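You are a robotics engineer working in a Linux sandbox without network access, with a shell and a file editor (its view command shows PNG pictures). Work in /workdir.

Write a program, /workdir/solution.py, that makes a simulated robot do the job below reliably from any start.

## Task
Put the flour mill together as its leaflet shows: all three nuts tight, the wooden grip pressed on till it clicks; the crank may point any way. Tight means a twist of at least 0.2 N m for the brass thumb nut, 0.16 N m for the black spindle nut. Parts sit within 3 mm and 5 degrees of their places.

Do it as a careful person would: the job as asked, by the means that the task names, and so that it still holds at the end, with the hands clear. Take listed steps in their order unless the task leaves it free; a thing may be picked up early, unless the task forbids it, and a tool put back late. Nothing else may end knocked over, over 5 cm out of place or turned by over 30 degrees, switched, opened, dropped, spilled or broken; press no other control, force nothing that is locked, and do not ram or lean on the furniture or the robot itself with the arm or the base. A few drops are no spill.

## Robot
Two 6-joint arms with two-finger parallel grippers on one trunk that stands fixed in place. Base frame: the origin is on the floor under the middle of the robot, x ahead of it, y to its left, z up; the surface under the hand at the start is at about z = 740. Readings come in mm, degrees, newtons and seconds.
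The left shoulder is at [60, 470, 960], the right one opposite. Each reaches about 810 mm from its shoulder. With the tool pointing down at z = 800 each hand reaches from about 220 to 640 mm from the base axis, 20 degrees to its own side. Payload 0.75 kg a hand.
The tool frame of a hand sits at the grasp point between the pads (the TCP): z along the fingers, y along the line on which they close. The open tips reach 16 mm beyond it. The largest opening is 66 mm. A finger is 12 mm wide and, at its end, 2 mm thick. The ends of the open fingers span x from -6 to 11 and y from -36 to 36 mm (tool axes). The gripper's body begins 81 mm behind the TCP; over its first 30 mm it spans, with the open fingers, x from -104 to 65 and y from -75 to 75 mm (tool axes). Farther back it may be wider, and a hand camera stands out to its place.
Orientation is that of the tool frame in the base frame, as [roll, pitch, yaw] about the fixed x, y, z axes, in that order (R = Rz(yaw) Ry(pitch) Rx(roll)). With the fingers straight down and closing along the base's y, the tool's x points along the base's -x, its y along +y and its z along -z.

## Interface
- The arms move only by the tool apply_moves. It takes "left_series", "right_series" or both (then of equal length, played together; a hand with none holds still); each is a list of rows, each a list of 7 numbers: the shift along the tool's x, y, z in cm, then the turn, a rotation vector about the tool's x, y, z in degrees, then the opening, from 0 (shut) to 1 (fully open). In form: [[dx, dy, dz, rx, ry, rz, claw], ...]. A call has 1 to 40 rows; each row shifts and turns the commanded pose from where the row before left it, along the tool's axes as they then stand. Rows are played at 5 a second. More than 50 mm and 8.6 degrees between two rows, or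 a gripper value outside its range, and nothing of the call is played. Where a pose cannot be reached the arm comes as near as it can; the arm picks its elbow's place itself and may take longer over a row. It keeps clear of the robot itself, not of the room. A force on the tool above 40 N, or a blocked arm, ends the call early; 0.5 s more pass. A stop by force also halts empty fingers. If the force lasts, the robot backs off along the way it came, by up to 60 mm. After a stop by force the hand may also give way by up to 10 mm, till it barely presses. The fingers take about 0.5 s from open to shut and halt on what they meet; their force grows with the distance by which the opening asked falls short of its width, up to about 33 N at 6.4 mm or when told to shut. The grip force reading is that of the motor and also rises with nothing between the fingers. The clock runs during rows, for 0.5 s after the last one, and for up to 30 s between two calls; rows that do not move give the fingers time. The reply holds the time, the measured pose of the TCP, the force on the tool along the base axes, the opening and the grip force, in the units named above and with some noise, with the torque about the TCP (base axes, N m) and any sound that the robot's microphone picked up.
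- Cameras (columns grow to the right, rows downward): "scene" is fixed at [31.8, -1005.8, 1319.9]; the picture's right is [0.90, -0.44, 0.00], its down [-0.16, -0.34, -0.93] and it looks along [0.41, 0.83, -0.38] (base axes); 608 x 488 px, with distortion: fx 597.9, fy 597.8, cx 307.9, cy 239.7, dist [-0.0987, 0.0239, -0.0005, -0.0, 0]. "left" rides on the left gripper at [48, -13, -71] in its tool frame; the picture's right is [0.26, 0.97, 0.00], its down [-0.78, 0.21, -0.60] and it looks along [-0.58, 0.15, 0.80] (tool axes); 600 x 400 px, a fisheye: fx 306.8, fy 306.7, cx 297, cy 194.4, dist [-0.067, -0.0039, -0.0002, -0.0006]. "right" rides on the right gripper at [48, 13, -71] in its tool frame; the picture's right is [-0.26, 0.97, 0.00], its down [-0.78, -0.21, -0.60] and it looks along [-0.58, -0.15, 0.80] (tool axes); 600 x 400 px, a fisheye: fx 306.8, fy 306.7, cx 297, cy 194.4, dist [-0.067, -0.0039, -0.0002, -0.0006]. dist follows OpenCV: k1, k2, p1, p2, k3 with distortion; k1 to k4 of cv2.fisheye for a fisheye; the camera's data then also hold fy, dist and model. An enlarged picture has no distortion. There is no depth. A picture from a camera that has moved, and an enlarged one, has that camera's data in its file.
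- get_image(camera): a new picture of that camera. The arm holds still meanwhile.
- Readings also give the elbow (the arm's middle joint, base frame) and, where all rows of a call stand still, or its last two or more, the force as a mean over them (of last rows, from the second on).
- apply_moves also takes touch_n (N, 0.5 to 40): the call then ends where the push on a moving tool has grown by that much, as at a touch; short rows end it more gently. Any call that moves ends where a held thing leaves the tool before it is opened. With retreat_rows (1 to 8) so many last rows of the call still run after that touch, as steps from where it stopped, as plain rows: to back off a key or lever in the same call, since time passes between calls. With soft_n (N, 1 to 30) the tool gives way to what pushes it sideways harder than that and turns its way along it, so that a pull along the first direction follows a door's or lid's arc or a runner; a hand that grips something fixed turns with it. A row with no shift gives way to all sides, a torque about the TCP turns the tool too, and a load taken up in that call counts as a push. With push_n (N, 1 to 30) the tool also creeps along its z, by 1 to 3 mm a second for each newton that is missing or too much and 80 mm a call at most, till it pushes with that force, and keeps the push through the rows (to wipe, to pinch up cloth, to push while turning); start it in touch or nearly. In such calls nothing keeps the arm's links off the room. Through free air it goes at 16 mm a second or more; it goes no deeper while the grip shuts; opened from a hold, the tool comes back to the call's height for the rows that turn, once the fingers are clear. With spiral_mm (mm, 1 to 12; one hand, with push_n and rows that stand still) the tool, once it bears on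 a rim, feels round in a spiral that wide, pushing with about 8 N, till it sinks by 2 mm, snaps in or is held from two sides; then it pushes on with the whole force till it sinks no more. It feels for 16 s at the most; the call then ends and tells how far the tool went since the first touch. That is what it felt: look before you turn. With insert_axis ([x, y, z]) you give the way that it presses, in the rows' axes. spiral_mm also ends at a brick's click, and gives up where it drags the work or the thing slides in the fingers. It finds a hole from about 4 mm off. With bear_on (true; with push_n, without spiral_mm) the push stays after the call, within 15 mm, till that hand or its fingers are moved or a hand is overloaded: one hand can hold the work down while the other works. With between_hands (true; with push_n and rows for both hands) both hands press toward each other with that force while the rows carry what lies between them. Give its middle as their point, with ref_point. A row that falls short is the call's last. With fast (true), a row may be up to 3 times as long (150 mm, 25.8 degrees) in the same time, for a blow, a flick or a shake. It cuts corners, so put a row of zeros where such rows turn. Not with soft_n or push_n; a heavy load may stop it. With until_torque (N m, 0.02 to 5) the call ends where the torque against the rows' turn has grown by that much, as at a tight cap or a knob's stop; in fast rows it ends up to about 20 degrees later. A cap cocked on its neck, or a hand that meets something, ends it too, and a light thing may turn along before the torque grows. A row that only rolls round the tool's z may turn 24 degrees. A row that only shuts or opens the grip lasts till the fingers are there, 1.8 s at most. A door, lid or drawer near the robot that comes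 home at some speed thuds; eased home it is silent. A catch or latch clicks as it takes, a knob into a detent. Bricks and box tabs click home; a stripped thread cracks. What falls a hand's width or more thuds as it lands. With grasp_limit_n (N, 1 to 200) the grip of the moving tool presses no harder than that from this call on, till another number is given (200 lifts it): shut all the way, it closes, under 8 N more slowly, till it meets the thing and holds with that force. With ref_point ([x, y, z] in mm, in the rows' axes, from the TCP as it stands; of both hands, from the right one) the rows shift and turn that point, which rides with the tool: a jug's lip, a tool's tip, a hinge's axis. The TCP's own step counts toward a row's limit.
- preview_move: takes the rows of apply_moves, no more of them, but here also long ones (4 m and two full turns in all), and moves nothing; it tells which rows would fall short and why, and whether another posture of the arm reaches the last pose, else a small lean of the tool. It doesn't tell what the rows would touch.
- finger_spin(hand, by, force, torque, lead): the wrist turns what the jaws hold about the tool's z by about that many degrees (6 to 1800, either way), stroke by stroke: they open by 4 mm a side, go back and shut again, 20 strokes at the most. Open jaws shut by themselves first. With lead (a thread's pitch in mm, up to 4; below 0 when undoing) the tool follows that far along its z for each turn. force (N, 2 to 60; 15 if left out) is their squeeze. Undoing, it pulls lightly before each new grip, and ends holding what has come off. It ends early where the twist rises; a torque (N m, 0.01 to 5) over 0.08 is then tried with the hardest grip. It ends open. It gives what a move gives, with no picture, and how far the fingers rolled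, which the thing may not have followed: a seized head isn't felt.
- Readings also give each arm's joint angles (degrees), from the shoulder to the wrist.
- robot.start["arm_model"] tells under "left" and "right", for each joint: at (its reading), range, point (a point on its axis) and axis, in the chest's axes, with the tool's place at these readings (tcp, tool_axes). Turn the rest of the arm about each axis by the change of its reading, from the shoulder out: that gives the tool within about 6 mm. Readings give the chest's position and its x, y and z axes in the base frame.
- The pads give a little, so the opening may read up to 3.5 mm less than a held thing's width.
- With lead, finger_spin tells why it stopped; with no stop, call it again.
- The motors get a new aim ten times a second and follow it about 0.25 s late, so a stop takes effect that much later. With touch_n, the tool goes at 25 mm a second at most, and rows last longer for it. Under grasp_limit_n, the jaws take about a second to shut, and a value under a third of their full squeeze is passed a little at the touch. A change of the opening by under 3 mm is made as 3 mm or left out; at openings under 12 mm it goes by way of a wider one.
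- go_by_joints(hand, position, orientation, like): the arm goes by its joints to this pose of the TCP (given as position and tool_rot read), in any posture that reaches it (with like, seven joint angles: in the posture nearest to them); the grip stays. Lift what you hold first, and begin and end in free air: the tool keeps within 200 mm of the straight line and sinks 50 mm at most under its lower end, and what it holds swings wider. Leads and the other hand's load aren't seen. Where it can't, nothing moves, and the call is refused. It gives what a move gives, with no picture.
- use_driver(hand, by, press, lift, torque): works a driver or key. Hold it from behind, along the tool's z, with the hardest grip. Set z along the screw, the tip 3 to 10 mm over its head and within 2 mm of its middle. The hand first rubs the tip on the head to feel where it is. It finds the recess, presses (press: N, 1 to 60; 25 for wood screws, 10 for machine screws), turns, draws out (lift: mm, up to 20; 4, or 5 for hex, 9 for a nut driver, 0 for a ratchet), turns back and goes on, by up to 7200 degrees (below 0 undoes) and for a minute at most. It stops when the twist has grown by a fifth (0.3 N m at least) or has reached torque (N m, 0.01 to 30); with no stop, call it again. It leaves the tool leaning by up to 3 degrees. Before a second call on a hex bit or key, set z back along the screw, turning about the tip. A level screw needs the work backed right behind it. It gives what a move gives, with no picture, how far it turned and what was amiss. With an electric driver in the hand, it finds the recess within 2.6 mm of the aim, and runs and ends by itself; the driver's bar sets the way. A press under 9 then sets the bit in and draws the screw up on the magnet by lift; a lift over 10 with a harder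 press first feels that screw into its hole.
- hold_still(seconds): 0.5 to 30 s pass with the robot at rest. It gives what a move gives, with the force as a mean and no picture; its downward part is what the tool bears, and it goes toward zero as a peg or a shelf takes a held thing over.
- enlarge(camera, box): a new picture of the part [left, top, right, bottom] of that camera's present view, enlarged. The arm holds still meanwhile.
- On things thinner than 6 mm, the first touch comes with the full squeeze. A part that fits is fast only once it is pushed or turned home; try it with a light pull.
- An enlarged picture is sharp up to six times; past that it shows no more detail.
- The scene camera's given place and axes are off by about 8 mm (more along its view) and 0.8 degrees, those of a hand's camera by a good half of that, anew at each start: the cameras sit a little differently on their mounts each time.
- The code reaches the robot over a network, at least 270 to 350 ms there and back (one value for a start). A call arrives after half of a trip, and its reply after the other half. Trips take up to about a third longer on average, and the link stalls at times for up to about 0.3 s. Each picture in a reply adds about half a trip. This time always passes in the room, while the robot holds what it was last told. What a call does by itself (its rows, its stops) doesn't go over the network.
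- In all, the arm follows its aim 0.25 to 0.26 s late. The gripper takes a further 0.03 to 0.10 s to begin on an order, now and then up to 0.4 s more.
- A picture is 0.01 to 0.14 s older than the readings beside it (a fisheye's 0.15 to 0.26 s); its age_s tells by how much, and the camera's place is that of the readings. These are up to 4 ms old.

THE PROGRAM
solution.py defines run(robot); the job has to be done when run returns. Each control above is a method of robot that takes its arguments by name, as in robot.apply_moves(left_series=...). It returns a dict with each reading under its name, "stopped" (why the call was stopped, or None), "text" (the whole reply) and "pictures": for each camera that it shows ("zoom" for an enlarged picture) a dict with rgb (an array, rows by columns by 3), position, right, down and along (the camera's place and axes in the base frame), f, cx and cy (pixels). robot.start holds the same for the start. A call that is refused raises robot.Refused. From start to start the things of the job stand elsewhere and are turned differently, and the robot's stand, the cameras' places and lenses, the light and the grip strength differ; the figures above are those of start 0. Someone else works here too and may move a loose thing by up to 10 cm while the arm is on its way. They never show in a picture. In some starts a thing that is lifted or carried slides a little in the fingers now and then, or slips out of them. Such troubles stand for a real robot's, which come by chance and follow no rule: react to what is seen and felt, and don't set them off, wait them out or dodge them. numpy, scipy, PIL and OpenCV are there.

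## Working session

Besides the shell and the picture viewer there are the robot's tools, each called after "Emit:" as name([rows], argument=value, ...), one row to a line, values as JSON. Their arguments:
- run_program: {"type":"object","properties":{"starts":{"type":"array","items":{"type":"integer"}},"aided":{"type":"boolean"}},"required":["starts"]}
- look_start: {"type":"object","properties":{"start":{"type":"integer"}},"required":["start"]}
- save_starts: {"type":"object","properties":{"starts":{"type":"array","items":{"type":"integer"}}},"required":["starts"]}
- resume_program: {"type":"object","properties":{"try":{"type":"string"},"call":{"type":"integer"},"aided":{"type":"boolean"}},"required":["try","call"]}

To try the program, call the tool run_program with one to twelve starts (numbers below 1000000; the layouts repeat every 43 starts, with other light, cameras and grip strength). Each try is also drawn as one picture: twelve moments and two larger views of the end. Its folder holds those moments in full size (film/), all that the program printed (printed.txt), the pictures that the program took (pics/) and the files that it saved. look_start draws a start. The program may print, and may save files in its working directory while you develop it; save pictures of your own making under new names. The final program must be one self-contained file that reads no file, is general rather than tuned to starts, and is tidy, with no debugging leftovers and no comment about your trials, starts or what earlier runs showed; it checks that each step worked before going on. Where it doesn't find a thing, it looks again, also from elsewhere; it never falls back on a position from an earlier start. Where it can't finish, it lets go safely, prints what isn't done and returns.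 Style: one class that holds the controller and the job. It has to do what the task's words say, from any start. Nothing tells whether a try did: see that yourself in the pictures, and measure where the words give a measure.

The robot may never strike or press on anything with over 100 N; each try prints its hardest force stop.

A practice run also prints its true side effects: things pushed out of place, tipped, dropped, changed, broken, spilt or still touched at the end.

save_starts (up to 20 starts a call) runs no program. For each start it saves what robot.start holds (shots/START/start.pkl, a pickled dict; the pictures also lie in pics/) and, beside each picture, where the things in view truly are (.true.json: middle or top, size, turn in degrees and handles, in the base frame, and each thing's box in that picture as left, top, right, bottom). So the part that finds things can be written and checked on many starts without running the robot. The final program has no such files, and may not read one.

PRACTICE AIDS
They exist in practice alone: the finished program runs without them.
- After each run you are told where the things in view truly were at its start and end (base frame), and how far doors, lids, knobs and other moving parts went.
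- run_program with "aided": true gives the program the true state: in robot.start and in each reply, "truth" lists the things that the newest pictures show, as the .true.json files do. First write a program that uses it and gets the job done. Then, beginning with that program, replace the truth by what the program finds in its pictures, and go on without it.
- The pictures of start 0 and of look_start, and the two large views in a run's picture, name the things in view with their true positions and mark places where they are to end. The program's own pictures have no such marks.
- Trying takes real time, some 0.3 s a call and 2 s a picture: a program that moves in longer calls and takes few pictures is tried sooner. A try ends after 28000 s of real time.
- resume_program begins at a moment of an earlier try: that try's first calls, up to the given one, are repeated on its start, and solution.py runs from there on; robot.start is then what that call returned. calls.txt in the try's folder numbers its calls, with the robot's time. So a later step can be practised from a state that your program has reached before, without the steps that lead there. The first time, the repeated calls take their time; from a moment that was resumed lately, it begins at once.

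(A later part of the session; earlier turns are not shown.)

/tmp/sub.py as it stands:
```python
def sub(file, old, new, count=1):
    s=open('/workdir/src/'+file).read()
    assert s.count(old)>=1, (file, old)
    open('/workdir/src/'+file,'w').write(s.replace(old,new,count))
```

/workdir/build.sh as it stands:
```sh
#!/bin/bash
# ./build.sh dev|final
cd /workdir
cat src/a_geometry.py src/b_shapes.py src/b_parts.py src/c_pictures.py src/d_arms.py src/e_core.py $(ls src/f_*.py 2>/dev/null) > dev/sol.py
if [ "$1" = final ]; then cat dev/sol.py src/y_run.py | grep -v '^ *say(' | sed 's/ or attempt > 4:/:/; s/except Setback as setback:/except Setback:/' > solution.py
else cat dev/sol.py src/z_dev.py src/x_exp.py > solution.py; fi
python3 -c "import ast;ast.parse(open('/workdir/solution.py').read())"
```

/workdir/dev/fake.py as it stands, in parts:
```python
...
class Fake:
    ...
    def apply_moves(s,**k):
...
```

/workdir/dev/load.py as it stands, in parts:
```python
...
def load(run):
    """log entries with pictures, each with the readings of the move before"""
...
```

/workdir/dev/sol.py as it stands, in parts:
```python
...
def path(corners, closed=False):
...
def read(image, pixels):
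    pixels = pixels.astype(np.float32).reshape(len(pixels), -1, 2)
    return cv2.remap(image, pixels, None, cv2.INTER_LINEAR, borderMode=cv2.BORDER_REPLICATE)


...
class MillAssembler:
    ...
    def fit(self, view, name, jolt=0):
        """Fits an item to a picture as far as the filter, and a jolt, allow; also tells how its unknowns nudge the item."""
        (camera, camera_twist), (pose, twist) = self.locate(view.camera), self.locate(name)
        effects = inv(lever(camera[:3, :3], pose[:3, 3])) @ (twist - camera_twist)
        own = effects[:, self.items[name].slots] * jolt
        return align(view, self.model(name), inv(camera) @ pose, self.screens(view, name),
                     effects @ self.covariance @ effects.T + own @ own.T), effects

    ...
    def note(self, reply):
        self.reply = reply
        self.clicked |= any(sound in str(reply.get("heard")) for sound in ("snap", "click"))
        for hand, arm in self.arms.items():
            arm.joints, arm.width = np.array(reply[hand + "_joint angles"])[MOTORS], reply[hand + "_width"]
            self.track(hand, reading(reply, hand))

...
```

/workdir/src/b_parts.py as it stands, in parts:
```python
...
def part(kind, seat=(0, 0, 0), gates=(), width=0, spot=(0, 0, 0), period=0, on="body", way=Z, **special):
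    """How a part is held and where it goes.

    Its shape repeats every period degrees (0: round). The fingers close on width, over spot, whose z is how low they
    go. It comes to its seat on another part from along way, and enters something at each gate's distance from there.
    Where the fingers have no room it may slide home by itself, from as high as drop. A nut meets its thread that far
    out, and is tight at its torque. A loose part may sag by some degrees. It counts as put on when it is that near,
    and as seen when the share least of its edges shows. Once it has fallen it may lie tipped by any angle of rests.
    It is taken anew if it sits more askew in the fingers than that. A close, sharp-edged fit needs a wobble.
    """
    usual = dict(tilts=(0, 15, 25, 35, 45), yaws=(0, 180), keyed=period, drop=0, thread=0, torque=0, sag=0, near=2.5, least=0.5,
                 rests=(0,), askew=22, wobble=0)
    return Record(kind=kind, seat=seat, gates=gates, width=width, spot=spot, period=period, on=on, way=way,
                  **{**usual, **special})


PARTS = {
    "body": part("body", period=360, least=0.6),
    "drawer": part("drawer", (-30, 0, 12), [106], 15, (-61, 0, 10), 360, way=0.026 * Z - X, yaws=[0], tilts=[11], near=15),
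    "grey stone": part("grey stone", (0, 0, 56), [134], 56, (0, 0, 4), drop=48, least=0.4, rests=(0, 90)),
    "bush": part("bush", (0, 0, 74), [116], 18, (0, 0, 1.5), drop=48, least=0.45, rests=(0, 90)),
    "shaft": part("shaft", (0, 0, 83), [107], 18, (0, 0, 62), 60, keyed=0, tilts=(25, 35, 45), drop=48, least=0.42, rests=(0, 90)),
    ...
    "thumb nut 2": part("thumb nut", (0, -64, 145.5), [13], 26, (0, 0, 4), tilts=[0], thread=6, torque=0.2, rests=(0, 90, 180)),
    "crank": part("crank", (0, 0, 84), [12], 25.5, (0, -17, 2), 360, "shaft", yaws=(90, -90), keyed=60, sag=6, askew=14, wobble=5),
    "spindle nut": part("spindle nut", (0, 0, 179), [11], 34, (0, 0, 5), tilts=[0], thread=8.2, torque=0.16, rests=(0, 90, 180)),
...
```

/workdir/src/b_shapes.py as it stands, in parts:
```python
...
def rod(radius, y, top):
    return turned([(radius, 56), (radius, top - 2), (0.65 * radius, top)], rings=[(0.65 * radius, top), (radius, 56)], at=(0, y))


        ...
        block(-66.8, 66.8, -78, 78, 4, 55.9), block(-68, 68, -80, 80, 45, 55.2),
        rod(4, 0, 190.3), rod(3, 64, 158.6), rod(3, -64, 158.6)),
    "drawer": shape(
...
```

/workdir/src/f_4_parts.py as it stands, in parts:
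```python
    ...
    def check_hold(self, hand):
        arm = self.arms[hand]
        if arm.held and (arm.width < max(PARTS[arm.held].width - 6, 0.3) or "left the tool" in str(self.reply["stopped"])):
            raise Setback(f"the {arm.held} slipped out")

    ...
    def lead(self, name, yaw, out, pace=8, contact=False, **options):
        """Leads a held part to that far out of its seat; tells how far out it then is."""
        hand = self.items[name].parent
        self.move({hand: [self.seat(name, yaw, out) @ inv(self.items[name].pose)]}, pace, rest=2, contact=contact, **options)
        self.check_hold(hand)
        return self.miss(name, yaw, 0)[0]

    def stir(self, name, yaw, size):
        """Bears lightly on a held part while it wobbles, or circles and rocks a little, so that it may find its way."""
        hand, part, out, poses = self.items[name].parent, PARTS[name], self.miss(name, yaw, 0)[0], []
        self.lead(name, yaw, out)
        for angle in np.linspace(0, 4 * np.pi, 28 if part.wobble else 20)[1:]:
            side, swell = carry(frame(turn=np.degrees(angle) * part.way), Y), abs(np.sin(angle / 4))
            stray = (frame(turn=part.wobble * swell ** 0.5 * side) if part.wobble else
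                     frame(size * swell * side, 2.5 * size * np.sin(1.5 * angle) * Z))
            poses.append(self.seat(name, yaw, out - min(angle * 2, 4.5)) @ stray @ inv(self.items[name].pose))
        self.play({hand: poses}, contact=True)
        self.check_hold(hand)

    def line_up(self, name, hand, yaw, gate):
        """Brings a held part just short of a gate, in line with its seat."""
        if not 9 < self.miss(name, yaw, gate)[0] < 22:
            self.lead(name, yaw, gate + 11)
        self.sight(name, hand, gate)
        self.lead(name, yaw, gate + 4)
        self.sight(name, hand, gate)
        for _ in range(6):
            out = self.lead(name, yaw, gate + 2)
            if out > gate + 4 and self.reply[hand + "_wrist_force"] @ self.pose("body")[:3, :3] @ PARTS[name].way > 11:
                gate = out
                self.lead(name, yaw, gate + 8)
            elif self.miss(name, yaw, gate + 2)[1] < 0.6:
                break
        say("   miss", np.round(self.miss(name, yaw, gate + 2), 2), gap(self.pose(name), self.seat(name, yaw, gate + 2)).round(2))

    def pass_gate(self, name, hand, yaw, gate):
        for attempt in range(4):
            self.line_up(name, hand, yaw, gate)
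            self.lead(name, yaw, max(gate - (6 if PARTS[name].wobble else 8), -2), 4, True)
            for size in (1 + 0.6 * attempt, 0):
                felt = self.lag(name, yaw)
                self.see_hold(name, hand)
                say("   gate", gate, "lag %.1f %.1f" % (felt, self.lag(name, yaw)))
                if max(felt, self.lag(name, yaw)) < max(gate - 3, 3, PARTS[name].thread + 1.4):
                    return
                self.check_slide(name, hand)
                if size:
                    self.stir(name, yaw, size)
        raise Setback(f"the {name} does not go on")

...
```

Emit:
resume_program(try="045_start60", call=751, aided=true)

```text
start 60: the program ran to its end; ended at 2360 s after 503 calls; force stops 0; side effects: mill crank is still touched; picture: runs/046_start60/film.png
truly, at the start (base frame, mm): red mill body middle [548.0, -2.0, 835.0], turned -96.0 degrees; flour drawer middle [500.0, -155.0, 767.0], turned -90.0 degrees; grey millstone middle [434.0, 204.0, 759.0], turned -90.0 degrees; brass bush middle [514.0, 334.0, 754.0], turned -90.0 degrees; drive shaft middle [649.0, 189.0, 798.0], turned -90.0 degrees; beige millstone middle [434.0, 314.0, 760.0], turned -90.0 degrees; wooden stone casing middle [544.0, 202.0, 771.0], turned -90.0 degrees; copper hopper middle [621.0, 316.0, 770.0], turned -90.0 degrees; black pillar middle [677.0, -180.0, 791.0], turned -90.0 degrees; black pillar middle [677.0, -280.0, 791.0], turned -90.0 degrees; red bridge bar middle [620.0, -230.0, 762.0], turned -90.0 degrees; mill crank middle [558.0, -278.0, 765.0], turned -90.0 degrees; brass thumb nut middle [500.0, -235.0, 757.0], turned -90.0 degrees; brass thumb nut middle [500.0, -305.0, 757.0], turned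 -90.0 degrees; black spindle nut middle [440.0, -235.0, 758.0], turned -90.0 degrees; wooden crank grip middle [440.0, -305.0, 770.0], turned -90.0 degrees
truly, at the end (base frame, mm): red mill body middle [302.0, -5.0, 835.0], turned -31.0 degrees; flour drawer middle [285.0, -31.0, 768.0], turned -31.0 degrees; grey millstone middle [302.0, -6.0, 804.0], turned -116.0 degrees; brass bush middle [302.0, -5.0, 817.0], turned -146.0 degrees; drive shaft middle [302.0, -6.0, 870.0], turned -174.0 degrees; beige millstone middle [302.0, -5.0, 823.0], turned -110.0 degrees; wooden stone casing middle [301.0, -6.0, 816.0], turned 172.0 degrees; copper hopper middle [302.0, -7.0, 854.0], turned -147.0 degrees; black pillar middle [247.0, 28.0, 836.0], turned -137.0 degrees; black pillar middle [356.0, -39.0, 836.0], turned 36.0 degrees; red bridge bar middle [301.0, -6.0, 881.0], turned -32.0 degrees; mill crank middle [282.0, -37.0, 946.0], turned -118.0 degrees; brass thumb nut middle [357.0, -39.0, 892.0], turned -4.0 degrees; brass thumb nut middle [247.0, 28.0, 892.0], turned -79.0 degrees; black spindle nut middle [440.0, -235.0, 758.0], turned -90.0 degrees; wooden crank grip middle [440.0, -305.0, 770.0], turned -90.0 degrees
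```

```bash
cd /workdir && grep "^TRIAL\|^!\|Error" runs/046_start60/log.txt | sed 's/ \+/ /g; s/TRIAL //' | cut -c1-110; grep "apply_moves" runs/046_start60/log.txt | head -4 | cut -c1-330
```

```text
0 [0. 0.] [11.5 11.6] seen 12.1 at [-1.7 1.6] slid -0.8 [(-161.0, 1), (-102.0, 1), (-31.0, 0)]
1 [0. 1.] [11.8 12.1] seen 12.2 at [-2.1 1.4] slid -1.3 [(-161.0, 0), (-102.0, 1), (-31.0, 0)]
2 spiral [0.1] seen 1.3 at [-0.2 1.2] slid -4.3 [(-161.0, 0), (-101.0, 4), (-31.0, 0)]
3 [0.8 1.6] [7.8] seen 7.9 at [0.4 1.4] slid -4.4 [(-161.0, 0), (-103.0, 0), (-31.0, 0)]
4 [0. 2.] [11.9 11.8] seen 12.0 at [-0.3 2.2] slid -4.3 [(-161.0, 0), (-103.0, 0), (-31.0, 0)]
5 spiral [-0.6] seen -0.3 at [-0.7 0.9] slid -4.3 [(-163.0, 0), (-103.0, 2), (-31.0, 0)]
6 [0. 0.] [11.8 11.6] seen 11.9 at [-0.1 -0.1] slid -5.8 [(-164.0, 0), (-103.0, 1), (-31.0, 0)]
7 [0. 1.] [11.9 11.9] seen 11.9 at [-1. 1.2] slid -6.0 [(-164.0, 0), (-104.0, 1), (-31.0, 0)]
8 spiral [-0.3] seen -0.3 at [-0.1 0.6] slid -6.1 [(-165.0, 0), (-105.0, 0), (-31.0, 0)]
9 [0.8 1.6] [11.6 11.8] seen 11.8 at [0.8 2. ] slid -6.3 [(-165.0, 0), (-107.0, 0), (-31.0, 0)]
10 [0. 2.] [11.7 8.2] seen 8.1 at [-1.2 1. ] slid -6.3 [(-167.0, 0), (-107.0, 0), (-31.0, 0)]
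11 spiral [0.2] seen 0.5 at [-0.6 1.9] slid -6.4 [(-168.0, 0), (-108.0, 1), (-31.0, 0)]
12 [0. 0.] [12. 5.4] seen 5.4 at [ 0. -0.2] slid -6.9 [(-169.0, 0), (-109.0, 0), (-31.0, 0)]
13 [0. 1.] [12.5 12.2] seen 12.1 at [-0.4 0.9] slid -7.1 [(-169.0, 0), (-110.0, 1), (-31.0, 0)]
14 spiral [0.2] seen 0.6 at [-0.1 1.4] slid -7.1 [(-169.0, 0), (-110.0, 2), (-31.0, 0)]
15 [0.8 1.6] [12. 12.1] seen 12.1 at [-0.3 1.8] slid -7.3 [(-168.0, 0), (-114.0, 0), (-31.0, 0)]
16 [0. 2.] [11.9 11.4] seen 12.0 at [-1.7 2. ] slid -7.3 [(-168.0, 0), (-110.0, 0), (-31.0, 0)]
17 spiral [0.3] seen 0.5 at [-0.4 1.7] slid -7.4 [(-170.0, 0), (-110.0, 1), (-31.0, 0)]
18 [0. 0.] [12. 12.2] seen 12.2 at [-1.2 1.2] slid -7.4 [(-170.0, 1), (-112.0, 1), (-31.0, 0)]
19 [0. 1.] [11.9 12. ] seen 12.1 at [0.2 1.1] slid -7.4 [(-170.0, 0), (-111.0, 0), (-31.0, 0)]
20 spiral [0.4] seen 0.7 at [-0.2 1.5] slid -7.5 [(-170.0, 0), (-111.0, 2), (-31.0, 0)]
21 [0.8 1.6] [11.8 8.8] seen 8.8 at [-0.7 0.4] slid -7.6 [(-171.0, 0), (-112.0, 0), (-31.0, 0)]
22 [0. 2.] [12.2 11.9] seen 12.2 at [0. 2.2] slid -7.7 [(-171.0, 0), (-114.0, 0), (-31.0, 0)]
23 spiral [0.3] seen 0.4 at [-0.2 1.9] slid -7.7 [(-171.0, 1), (-113.0, 1), (-31.0, 0)]
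24 [0. 0.] [11.9 11.7] seen 12.0 at [-1. 0.3] slid -7.8 [(-171.0, 0), (-113.0, 0), (-31.0, 0)]
25 [0. 1.] [8.8] seen 8.9 at [-0.1 1.8] slid -7.9 [(-171.0, 0), (-113.0, 0), (-31.0, 0)]
26 spiral [0.1] seen 0.4 at [-0.1 0.6] slid -7.9 [(-172.0, 0), (-113.0, 1), (-31.0, 0)]
27 [0.8 1.6] [11.9 11.9] seen 12.0 at [-0.7 1.9] slid -8.0 [(-172.0, 0), (-114.0, 0), (-31.0, 0)]
28 [0. 2.] [12.2 11.9] seen 12.1 at [-0.4 2.7] slid -8.0 [(-172.0, 0), (-114.0, 0), (-31.0, 0)]
29 spiral [0.3] seen 0.4 at [-1. 1.3] slid -8.0 [(-173.0, 0), (-114.0, 1), (-31.0, 0)]
30 [0. 0.] [12. 11.9] seen 12.1 at [-1. -0.2] slid -8.1 [(-173.0, 0), (-115.0, 1), (-31.0, 0)]
31 [0. 1.] [11.9 12.3] seen 12.4 at [-1.7 1. ] slid -8.1 [(-173.0, 0), (-115.0, 1), (-31.0, 0)]
32 spiral [0.1] seen 0.3 at [-0.4 1.6] slid -8.3 [(-174.0, 0), (-118.0, 0), (-31.0, 0)]
33 [0.8 1.6] [11.9 7.1] seen 7.4 at [ 0.3 -0. ] slid -8.4 [(-176.0, 0), (-116.0, 0), (-31.0, 0)]
34 [0. 2.] [12.3 12.3] seen 12.4 at [-0.6 2.1] slid -8.3 [(-176.0, 0), (-118.0, 1), (-31.0, 0)]
35 spiral [12.] seen 11.9 at [-1.5 -1.5] slid -8.3 [(-174.0, 0), (-119.0, 0), (-31.0, 0)]
   #57 apply_moves stopped in row 2 (right hand): it sank and bears again, or is held from two sides; the commanded pose is now the measured one the right tool went since the first touch: [-0.2, -2.9, -12.2] | stopped in row 2 (right hand): it sank and bears again, or is held from two sides; the commanded pose is now the measure
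   #98 apply_moves stopped in row 2 (right hand): it sank and bears again, or is held from two sides; the commanded pose is now the measured one the right tool went since the first touch: [1.2, 1.9, -12.5] | stopped in row 2 (right hand): it sank and bears again, or is held from two sides; the commanded pose is now the measured 
   #140 apply_moves stopped in row 2 (right hand): it sank and bears again, or is held from two sides; the commanded pose is now the measured one the right tool went since the first touch: [-0.6, -1.5, -12.2] | stopped in row 2 (right hand): it sank and bears again, or is held from two sides; the commanded pose is now the measur
   #176 apply_moves stopped in row 2 (right hand): it sank and bears again, or is held from two sides; the commanded pose is now the measured one the right tool went since the first touch: [0.5, 2.0, -11.9] | stopped in row 2 (right hand): it sank and bears again, or is held from two sides; the commanded pose is now the measured
```

```bash
cd /workdir && python3 - <<'E'
import sys; sys.path.insert(0,'/tmp')
from sub import sub
s=open('src/f_4_parts.py').read(); o=open('src_bak10/f_4_parts.py').read()
cut=lambda t:t[t.index('    def stir('):t.index('    def line_up(')]
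s=s.replace(cut(s),cut(o)+'''    def feel_in(self, hand):
        """Lets the arm feel round in a spiral until a held part sinks into its fit."""
        arm = self.arms[hand]
        self.note(self.robot.apply_moves(**{hand + "_series": [[0] * 7] * 2}, push_n=6, spiral_mm=3))
        arm.slack, arm.strain = np.zeros((2, 6))
        self.check_hold(hand)

''')
open('src/f_4_parts.py','w').write(s)
sub('f_4_parts.py','''            self.lead(name, yaw, max(gate - (6 if PARTS[name].wobble else 8), -2), 4, True)
''','''            if PARTS[name].snug:
                self.feel_in(hand)
            else:
                self.lead(name, yaw, max(gate - 8, -2), 4, True)
''')
sub('b_parts.py','A close, sharp-edged fit needs a wobble.','A snug fit has to be felt for.')
sub('b_parts.py','askew=22, wobble=0)','askew=22, snug=False)')
sub('b_parts.py','25.5, (0, -17, 2)','26, (0, -6, 2)')
sub('b_parts.py','wobble=5)','snug=True)')
sub('b_shapes.py','rod(4, 0, 190.3)','rod(4, 0, 191.8)')
E
f(){ n=$(grep -n "^note $2" runs/$1/log.txt | head -1 | cut -d: -f1); sed -n "$((n-50)),$((n))p" runs/$1/log.txt | grep -v "hidden\|hopper\| stone\|bush\|shaft\|casing\|Setback" | sed 's/ \+/ /g' | cut -c1-130 | tail -$3; }; f 045_start59 "the drawer slid" 24; echo; f 045_start59 "the pillar 1 slid" 16
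```

```text
 v065 right drawer JLT 0.92 n 707 u4.1 [ 27.2 -15.9 -0.8 0. -0.1 -0.9] 0.6s
 #95 squeeze {'right': 35} [(34.6, 0.0)]
 #96 right to [ 462. -170. 778.] err [-0.5 1.4 -1.2 -0.1 0. 0.4] F [-5. -3. 3.] w 34.6
 #97 right to [ 462. -170. 778.] err [-0.8 -1.4 -1.8 0. 0.4 -0.4] F [ 4. 3. -4.] w 34.6
 #98 right to [ 462. -170. 778.] err [-1. -1.3 -0.7 -0.3 0.3 -0.2] F [ 2. 2. -5.] w 34.6
 #99 squeeze {'right': 0} [(14.9, 32.8)]
 #100 right to [ 462. -171. 803.] err [-1.3 -0.1 -1.8 0. 0.1 -0.3] F [ 1. 1. -6.] w 14.9
 v066 right drawer ok 0.98 n 61 u2.9 [-0.7 -0.8 -1.2 0.9 3.5 -2.9] 0.2s
> place #101 t212 drawer right
 v067 left body ok 0.78 n1097 u1.2 [ 0.4 0.5 -0.2 0.1 -0.1 0.1] 0.3s
 #103 right to [ 299. -183. 780.] err [ 0.7 -0.3 2.4 0.3 -0. 0.3] F [0. 1. 2.] w 14.9
> feed #103 t220 drawer right 106
 #104 right to [ 301. -179. 779.] err [-0.9 1. -0.3 -0.1 -0.1 0.1] F [-2. -3. 3.] w 14.9
 v068 right drawer ok 0.50 n 67 u4.0 [ 0.3 -0.4 -0.9 -0.4 -1. -0.5] 0.4s
 v068 right body REJ 0.85 n 38 u2.3 [ 2.7 0.7 0.3 0.2 -0.2 -0.2] 0.1s
 v069 left drawer ok 0.87 n 371 u8.7 [-0.1 -1.5 -3.6 -1.1 -0.2 2.3] 0.2s
 v069 left body ok 0.80 n 374 u0.8 [ 0.1 0.1 0.1 0. -0. -0. ] 0.1s
 #107 right to [ 301. -176. 781.] err [ 1.9 1.1 0.6 0.1 -0.2 -0.2] F [ 0. 2. -5.] w 14.9
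 v070 right drawer JLT 0.98 n 82 u3.4 [ 6.4 5.8 -5.9 -0.4 2. 2.3] 0.4s
 v070 right body ok 0.77 n 67 u4.1 [ 0. -1.1 -2.8 -0.3 0.3 -0. ] 0.1s
 v071 left drawer ok 0.67 n 312 u5.0 [-3. -0.8 2.1 1.4 1.4 -0.1] 0.1s
 v072 left drawer ok 0.66 n 308 u2.1 [-0.1 0. 0.2 0.1 -0.1 -0.1] 0.1s
 v072 left body ok 0.80 n 415 u1.1 [ 0.1 0.3 0. 0. 0. -0. ] 0.1s
note the drawer slid in the fingers

 #422 right to [ 673. -284. 836.] err [-0.3 2. 0.4 0.4 0.2 0.4] F [ 2. -0. 2.] w 38.0
 #423 right to [ 673. -284. 836.] err [-0.5 -0.1 -1.9 0.1 0.2 -0.3] F [ 2. 1. -0.] w 38.0
 #424 right to [ 673. -284. 836.] err [-0.3 -1.6 -2.3 -0.5 -0.1 0.3] F [ 3. 0. -3.] w 38.0
 #425 squeeze {'right': 0} [(15.8, 33.0)]
 #426 right to [ 673. -286. 860.] err [-1. -0.4 -4.8 -0.1 0.5 -0.4] F [ 5. 2. -5.] w 15.8
 v183 right pillar 1 ok 0.89 n 255 u2.7 [-0.2 1.8 1.1 0.8 -0.3 -0.5] 0.2s
> place #427 t830 pillar 1 right
 v184 left body ok 0.74 n 801 u1.4 [ 0.5 0.1 -0.2 0. -0. 0. ] 0.6s
 #429 right to [236. 28. 996.] err [-4.5 -0.2 -1.2 -0.2 -0.3 0.4] F [ 2. 18. 4.] w 15.8
> pass_gate #429 t840 pillar 1 right 102
 v185 right pillar 1 JLT 0.81 n 233 u2.7 [ 0.5 -2.2 -12.2 0. 1.7 -6.1] 0.4s
 v185 right body ok 0.89 n 326 u2.1 [ 0.7 1.6 -0.3 0.3 -0.1 0.2] 0.1s
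 v186 left pillar 1 ok 0.92 n 244 u4.5 [-0.2 0.4 1.3 -0.1 -0.5 3.8] 0.2s
 v187 left pillar 1 ok 0.89 n 196 u1.7 [-0. 0.1 0.2 -0. -0.1 0.2] 0.1s
 v187 left body ok 0.71 n 203 u1.2 [-0. 0.1 -0. 0. 0. 0.1] 0.1s
note the pillar 1 slid in the fingers
```

```bash
cd /workdir && python3 - <<'E'
import pickle,glob,collections
C=collections.Counter()
for d in glob.glob('/workdir/runs/04[235]_*'):
    c,f=pickle.load(open(d+'/tap.pkl','rb'))
    for n,kw,r in c:
        if r.get('heard'): C[str(r['heard'])[:60]]+=1
print(C)
E
grep -h "twists" runs/045*/log.txt | sed 's/.* \(.* .* .*\)\]/\1/' | tr '\n' '|' | cut -c1-600; echo; ./build.sh final; sed -n 1,212p solution.py; awk 'length>140' solution.py | wc -l; wc solution.py
```

```text
Counter({'snap': 12})
0.13 0.16 0.22|0.32 0.32 0.41|[0.22 0.13 0.27|0.06 0.12 0.16| 0.32 0.36|0.31 0.31 0.36|0.26 0.24 0.28| 0.3 |0.31 0.32 0.37|0.26 0.24 0.27|0.25 0.25 0.31|0.28 0.27 0.34|twists [0.12 0.29|0.28 0.33 0.39|0.31 0.28 0.37|0.19 0.19 0.27|0.27 0.16 0.14|0.18 0.23 0.23|

from functools import lru_cache
from itertools import combinations, product
from types import SimpleNamespace as Record

import cv2
import numpy as np
from scipy.optimize import milp
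from scipy.spatial import ConvexHull
from scipy.spatial.transform import Rotation

X, Y, Z = np.eye(3)
inv = np.linalg.inv
norm = np.linalg.norm


# ---------------------------------------------------------------- frames (4 x 4; mm and degrees)

def frame(shift=(0, 0, 0), turn=(0, 0, 0)):
    pose = np.eye(4)
    pose[:3, :3] = cv2.Rodrigues(np.radians(np.array(turn, float)))[0]
    pose[:3, 3] = shift
    return pose


def flat(x, y, z, yaw=0.0):
    return frame((x, y, z), (0, 0, yaw))


def nudge(pose, six):
    """The pose shifted and turned about its own origin, along the axes of its parent."""
    moved = frame(turn=six[3:]) @ pose
    moved[:3, 3] = pose[:3, 3] + six[:3]
    return moved


def nudges(pose, sixes):
    moved = np.tile(pose, (len(sixes), 1, 1))
    moved[:, :3, :3] = Rotation.from_rotvec(sixes[:, 3:], degrees=True).as_matrix() @ pose[:3, :3]
    moved[:, :3, 3] += sixes[:, :3]
    return moved


def gap(pose, start):
    """The six numbers that nudge start to pose."""
    turn = Rotation.from_matrix(pose[:3, :3] @ start[:3, :3].T).as_rotvec(degrees=True)
    return np.r_[pose[:3, 3] - start[:3, 3], turn]


def carry(pose, points):
    return np.asarray(points, float) @ pose[:3, :3].T + pose[:3, 3]


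def heading(pose):
    return np.degrees(np.arctan2(pose[1, 0], pose[0, 0]))


def lean(pose):
    return np.degrees(np.arccos(np.clip(pose[2, 2], -1, 1)))


def bearing(vector):
    return np.degrees(np.arctan2(vector[1], vector[0]))


def pointing(position, yaw, tilt=0.0):
    """A tool pose with the fingers down, tipped forward by tilt; the camera trails and looks toward yaw."""
    return flat(*position, yaw) @ frame(turn=(0, 180 - tilt, 0))


def lever(axes, origin):
    """Takes a nudge along these axes and about this origin to a twist about the base's origin."""
    return np.block([[axes, np.radians(np.cross(origin, axes.T).T)], [np.zeros((3, 3)), axes]])


def wrap(angle, period=360.0):
    return (angle + period / 2) % period - period / 2


# ---------------------------------------------------------------- shapes: edges to match, solids that hide

def shape(*pieces, lines=(), walls=(), solids=()):
    """Joins pieces; lines are (points, tangents), walls are cone sides that show as silhouettes."""
    return Record(lines=[*lines, *(k for p in pieces for k in p.lines)],
                  walls=[*walls, *(k for p in pieces for k in p.walls)],
                  solids=[*solids, *(k for p in pieces for k in p.solids)])


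def path(corners, closed=False):
    corners = np.array(corners, float)
    ends = np.roll(corners, -1, 0) if closed else corners[1:]
    lines = []
    for a, b in zip(corners, ends):
        count = max(int(norm(b - a) / 0.5), 1)
        along = (np.arange(count)[:, None] + 0.5) / count
        lines.append((a + along * (b - a), np.tile((b - a) / norm(b - a), (count, 1))))
    return shape(lines=lines)


def circle(radius, z, at=(0, 0), span=(0, 360)):
    angle = np.radians(np.arange(*span, np.degrees(0.5 / radius)))
    cos, sin = np.cos(angle), np.sin(angle)
    return shape(lines=[(np.c_[at[0] + radius * cos, at[1] + radius * sin, 0 * cos + z], np.c_[-sin, cos, 0 * cos])])


def hull(points):
    corners = np.array(points, float)
    return shape(solids=[Record(corners=corners, planes=np.unique(ConvexHull(corners).equations.round(5), axis=0))])


def level(outline, z):
    return [(x, y, z) for x, y in outline]


def prism(outline, low, high):
    return shape(path(level(outline, low), True), path(level(outline, high), True),
                 *(path([(x, y, low), (x, y, high)]) for x, y in outline),
                 hull(level(outline, low) + level(outline, high)))


def oblong(x0, x1, y0, y1):
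    return [(x0, y0), (x1, y0), (x1, y1), (x0, y1)]


def block(x0, x1, y0, y1, z0, z1):
    return hull(level(oblong(x0, x1, y0, y1), z0) + level(oblong(x0, x1, y0, y1), z1))


def rounded(corners, radii):
    """A convex outline, given anticlockwise, with its corners rounded."""
    corners, points = np.array(corners, float), []
    for before, corner, after, radius in zip(np.roll(corners, 1, 0), corners, np.roll(corners, -1, 0), radii):
        back, on = (before - corner) / norm(before - corner), (after - corner) / norm(after - corner)
        centre = corner + radius * (back + on) / np.sqrt(1 - (back @ on) ** 2)
        first = np.radians(bearing(-back) - 90)
        points += [centre + radius * np.array([np.cos(a), np.sin(a)])
                   for a in np.linspace(first, first + np.arccos(-back @ on), 7)]
    return points


def hexagon(flats):
    return [(flats / 3 ** 0.5 * np.cos(a), flats / 3 ** 0.5 * np.sin(a)) for a in np.arange(6) * np.pi / 3]


def turned(outer, bore=None, rings=(), at=(0, 0)):
    """A body of revolution from (radius, height) lists; rings are the circles that show as edges."""
    outer = np.array(outer, float)
    bore = np.array(bore or [(0, outer[0, 1]), (0, outer[-1, 1])], float)
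    walls = [(*at, *a, *b) for a, b in zip(outer, outer[1:]) if b[1] - a[1] > 3]
    return shape(*(circle(r, z, at) for r, z in rings), walls=walls,
                 solids=[Record(planes=None, at=np.array(at, float), outer=outer, bore=bore)])


def outline(model, eye):
    """Points and tangents of the model's edges and silhouettes, for an eye in the model's frame."""
    lines = list(model.lines)
    for x, y, r0, z0, r1, z1 in model.walls:
        away = np.hypot(eye[0] - x, eye[1] - y)
        cos = (r0 + (r1 - r0) / (z1 - z0) * (eye[2] - z0)) / max(away, 1e-6)
        for side in (-1, 1) if abs(cos) < 1 else ():
            angle = np.arctan2(eye[1] - y, eye[0] - x) + side * np.arccos(cos)
            lines += path([(x + r * np.cos(angle), y + r * np.sin(angle), z) for r, z in ((r0, z0), (r1, z1))]).lines
    return np.vstack([k[0] for k in lines]), np.vstack([k[1] for k in lines])


def hidden(model, points, eye, margin):
    """Which points the model, grown by margin, hides from the eye (all in the model's frame)."""
    ray = eye - points
    mask = np.zeros(len(points), bool)
    for solid in model.solids:
        planes = solid.planes
        if planes is None:
            (x, y), r = solid.at, solid.outer[:, 0].max()
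            planes = np.array([[1, 0, 0, -x - r], [-1, 0, 0, x - r], [0, 1, 0, -y - r], [0, -1, 0, y - r],
                               [0, 0, 1, -solid.outer[-1, 1]], [0, 0, -1, solid.outer[0, 1]]])
        rate = ray @ planes[:, :3].T
        rate[np.abs(rate) < 1e-9] = 1e-9
        cut = (margin - points @ planes[:, :3].T - planes[:, 3]) / rate
        enter = np.where(rate < 0, cut, 0).max(1).clip(0)
        leave = np.where(rate > 0, cut, 1).min(1).clip(None, 1)
        met = np.flatnonzero(enter < leave)
        if solid.planes is None and len(met):
            steps = enter[met, None] + (leave - enter)[met, None] * np.linspace(0, 1, 24)
            probe = points[met, None] + steps[..., None] * ray[met, None]
            radius = norm(probe[..., :2] - solid.at, axis=-1)
            bore = np.interp(probe[..., 2], solid.bore[:, 1], solid.bore[:, 0])
            beyond = radius > np.interp(probe[..., 2], solid.outer[:, 1], solid.outer[:, 0]) + margin
            met = met[~beyond.all(1) & ~((radius < bore - margin) & (bore > 0)).all(1)]
        mask[met] = True
    return mask


def distance(model, points, hollow=False):
    """A lower bound on how far each point lies outside the model's solids (below 0 inside); bores count if hollow."""
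    least = np.full(len(points), np.inf)
    for solid in model.solids:
        if solid.planes is None:
            radius, z = norm(points[:, :2] - solid.at, axis=1), points[:, 2]
            away = np.max([radius - np.interp(z, solid.outer[:, 1], solid.outer[:, 0]),
                           z - solid.outer[-1, 1], solid.outer[0, 1] - z], 0)
            if hollow:
                away = np.maximum(away, 0.5 * (np.interp(z, solid.bore[:, 1], solid.bore[:, 0]) - radius))
        else:
            away = (points @ solid.planes[:, :3].T + solid.planes[:, 3]).max(1)
        least = np.minimum(least, away)
    return least


def skeleton(model):
    """Points a few millimetres apart on the model's edges and sides."""
    return np.vstack([outline(model, 1e4 * eye)[0][::6] for eye in (X, Y)])


0
 1819 12045 96494 solution.py
```

```bash
cd /workdir; ls; cat build.sh; head -30 src/a_geometry.py; wc -l src/*
```

```text
build.sh
dev
pics
resume.txt
runs
shots
solution.py
src
src_bak10
src_bak7
src_bak8
src_bak9
start0
#!/bin/bash
# ./build.sh dev|final
cd /workdir
cat src/a_geometry.py src/b_shapes.py src/b_parts.py src/c_pictures.py src/d_arms.py src/e_core.py $(ls src/f_*.py 2>/dev/null) > dev/sol.py
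if [ "$1" = final ]; then cat dev/sol.py src/y_run.py | grep -v '^ *say(' | sed 's/ or attempt > 4:/:/; s/except Setback as setback:/except Setback:/' > solution.py
else cat dev/sol.py src/z_dev.py src/x_exp.py > solution.py; fi
python3 -c "import ast;ast.parse(open('/workdir/solution.py').read())"
from functools import lru_cache
from itertools import combinations, product
from types import SimpleNamespace as Record

import cv2
import numpy as np
from scipy.optimize import milp
from scipy.spatial import ConvexHull
from scipy.spatial.transform import Rotation

X, Y, Z = np.eye(3)
inv = np.linalg.inv
norm = np.linalg.norm


# ---------------------------------------------------------------- frames (4 x 4; mm and degrees)

def frame(shift=(0, 0, 0), turn=(0, 0, 0)):
    pose = np.eye(4)
    pose[:3, :3] = cv2.Rodrigues(np.radians(np.array(turn, float)))[0]
    pose[:3, 3] = shift
    return pose


def flat(x, y, z, yaw=0.0):
    return frame((x, y, z), (0, 0, yaw))


def nudge(pose, six):
    """The pose shifted and turned about its own origin, along the axes of its parent."""
   212 src/a_geometry.py
    97 src/b_parts.py
    73 src/b_shapes.py
   229 src/c_pictures.py
   104 src/d_arms.py
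   247 src/e_core.py
   142 src/f_1_plan.py
   129 src/f_2_find.py
    56 src/f_3_drag.py
   331 src/f_4_parts.py
   122 src/f_5_nuts.py
    86 src/f_6_job.py
    38 src/x_drop.txt
    32 src/x_exp.py
    21 src/x_full.txt
     4 src/y_run.py
   130 src/z_dev.py
  2053 total
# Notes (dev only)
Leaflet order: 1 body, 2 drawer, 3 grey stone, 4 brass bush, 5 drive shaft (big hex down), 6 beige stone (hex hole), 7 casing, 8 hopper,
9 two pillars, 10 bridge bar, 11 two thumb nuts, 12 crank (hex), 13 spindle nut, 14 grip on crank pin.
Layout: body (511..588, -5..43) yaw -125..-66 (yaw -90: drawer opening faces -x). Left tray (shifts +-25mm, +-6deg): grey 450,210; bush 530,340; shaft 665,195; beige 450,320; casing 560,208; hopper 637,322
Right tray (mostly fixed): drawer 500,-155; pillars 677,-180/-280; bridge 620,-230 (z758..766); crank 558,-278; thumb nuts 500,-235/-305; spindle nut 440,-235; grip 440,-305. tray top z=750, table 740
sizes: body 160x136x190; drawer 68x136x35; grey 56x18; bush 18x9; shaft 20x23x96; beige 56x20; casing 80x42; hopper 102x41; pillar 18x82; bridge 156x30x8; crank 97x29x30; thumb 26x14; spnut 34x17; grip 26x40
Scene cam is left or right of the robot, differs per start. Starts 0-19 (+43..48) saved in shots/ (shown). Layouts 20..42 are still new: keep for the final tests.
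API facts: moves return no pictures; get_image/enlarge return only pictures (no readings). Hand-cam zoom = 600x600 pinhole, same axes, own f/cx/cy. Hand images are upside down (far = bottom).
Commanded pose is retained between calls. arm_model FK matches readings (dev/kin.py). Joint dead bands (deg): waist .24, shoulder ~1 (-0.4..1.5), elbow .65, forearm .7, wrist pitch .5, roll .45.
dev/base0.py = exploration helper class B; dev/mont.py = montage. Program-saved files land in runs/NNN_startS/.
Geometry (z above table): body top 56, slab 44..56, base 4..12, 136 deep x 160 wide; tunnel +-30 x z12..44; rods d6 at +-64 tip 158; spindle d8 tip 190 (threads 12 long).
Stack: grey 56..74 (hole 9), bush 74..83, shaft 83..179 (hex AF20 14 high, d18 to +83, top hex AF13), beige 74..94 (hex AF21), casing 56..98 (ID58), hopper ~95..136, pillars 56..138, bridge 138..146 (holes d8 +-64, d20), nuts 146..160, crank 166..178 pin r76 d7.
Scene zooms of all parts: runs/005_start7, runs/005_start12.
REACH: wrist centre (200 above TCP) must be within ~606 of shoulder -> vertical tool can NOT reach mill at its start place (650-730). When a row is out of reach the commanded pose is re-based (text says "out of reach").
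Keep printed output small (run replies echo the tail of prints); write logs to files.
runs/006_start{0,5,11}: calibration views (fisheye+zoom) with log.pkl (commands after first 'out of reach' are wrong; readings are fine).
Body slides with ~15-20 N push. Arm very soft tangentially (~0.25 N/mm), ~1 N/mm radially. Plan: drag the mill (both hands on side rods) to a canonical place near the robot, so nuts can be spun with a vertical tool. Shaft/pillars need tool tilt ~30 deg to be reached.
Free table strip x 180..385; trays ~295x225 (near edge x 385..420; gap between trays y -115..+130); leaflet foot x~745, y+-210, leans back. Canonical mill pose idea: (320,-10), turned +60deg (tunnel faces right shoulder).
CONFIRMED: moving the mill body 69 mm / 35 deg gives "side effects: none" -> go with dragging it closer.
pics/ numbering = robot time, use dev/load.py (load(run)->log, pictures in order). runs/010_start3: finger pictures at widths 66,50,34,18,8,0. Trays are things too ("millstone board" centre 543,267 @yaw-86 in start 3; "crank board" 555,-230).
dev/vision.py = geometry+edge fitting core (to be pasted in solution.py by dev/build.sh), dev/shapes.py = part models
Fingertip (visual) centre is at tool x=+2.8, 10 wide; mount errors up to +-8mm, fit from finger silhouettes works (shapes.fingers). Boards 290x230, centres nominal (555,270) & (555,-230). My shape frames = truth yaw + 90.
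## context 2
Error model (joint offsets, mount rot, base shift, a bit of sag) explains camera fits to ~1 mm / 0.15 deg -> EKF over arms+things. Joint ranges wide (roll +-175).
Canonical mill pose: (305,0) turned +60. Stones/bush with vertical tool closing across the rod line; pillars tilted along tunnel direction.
Arm hysteresis (cmd-q, deg): shoulder -1.7..-0.25, elbow -0.75..-0.15, others +-0.12; random scatter +-0.5 mm per call, slow creep at rest. "Someone" moves things when the hand approaches (seen: crank 30 mm).
Design: error-state Kalman filter over entities (tools, cameras, parts; parent+local pose), match(view,key)=grid search+edge refine per thing; idle hand = watcher camera at the mill.
```

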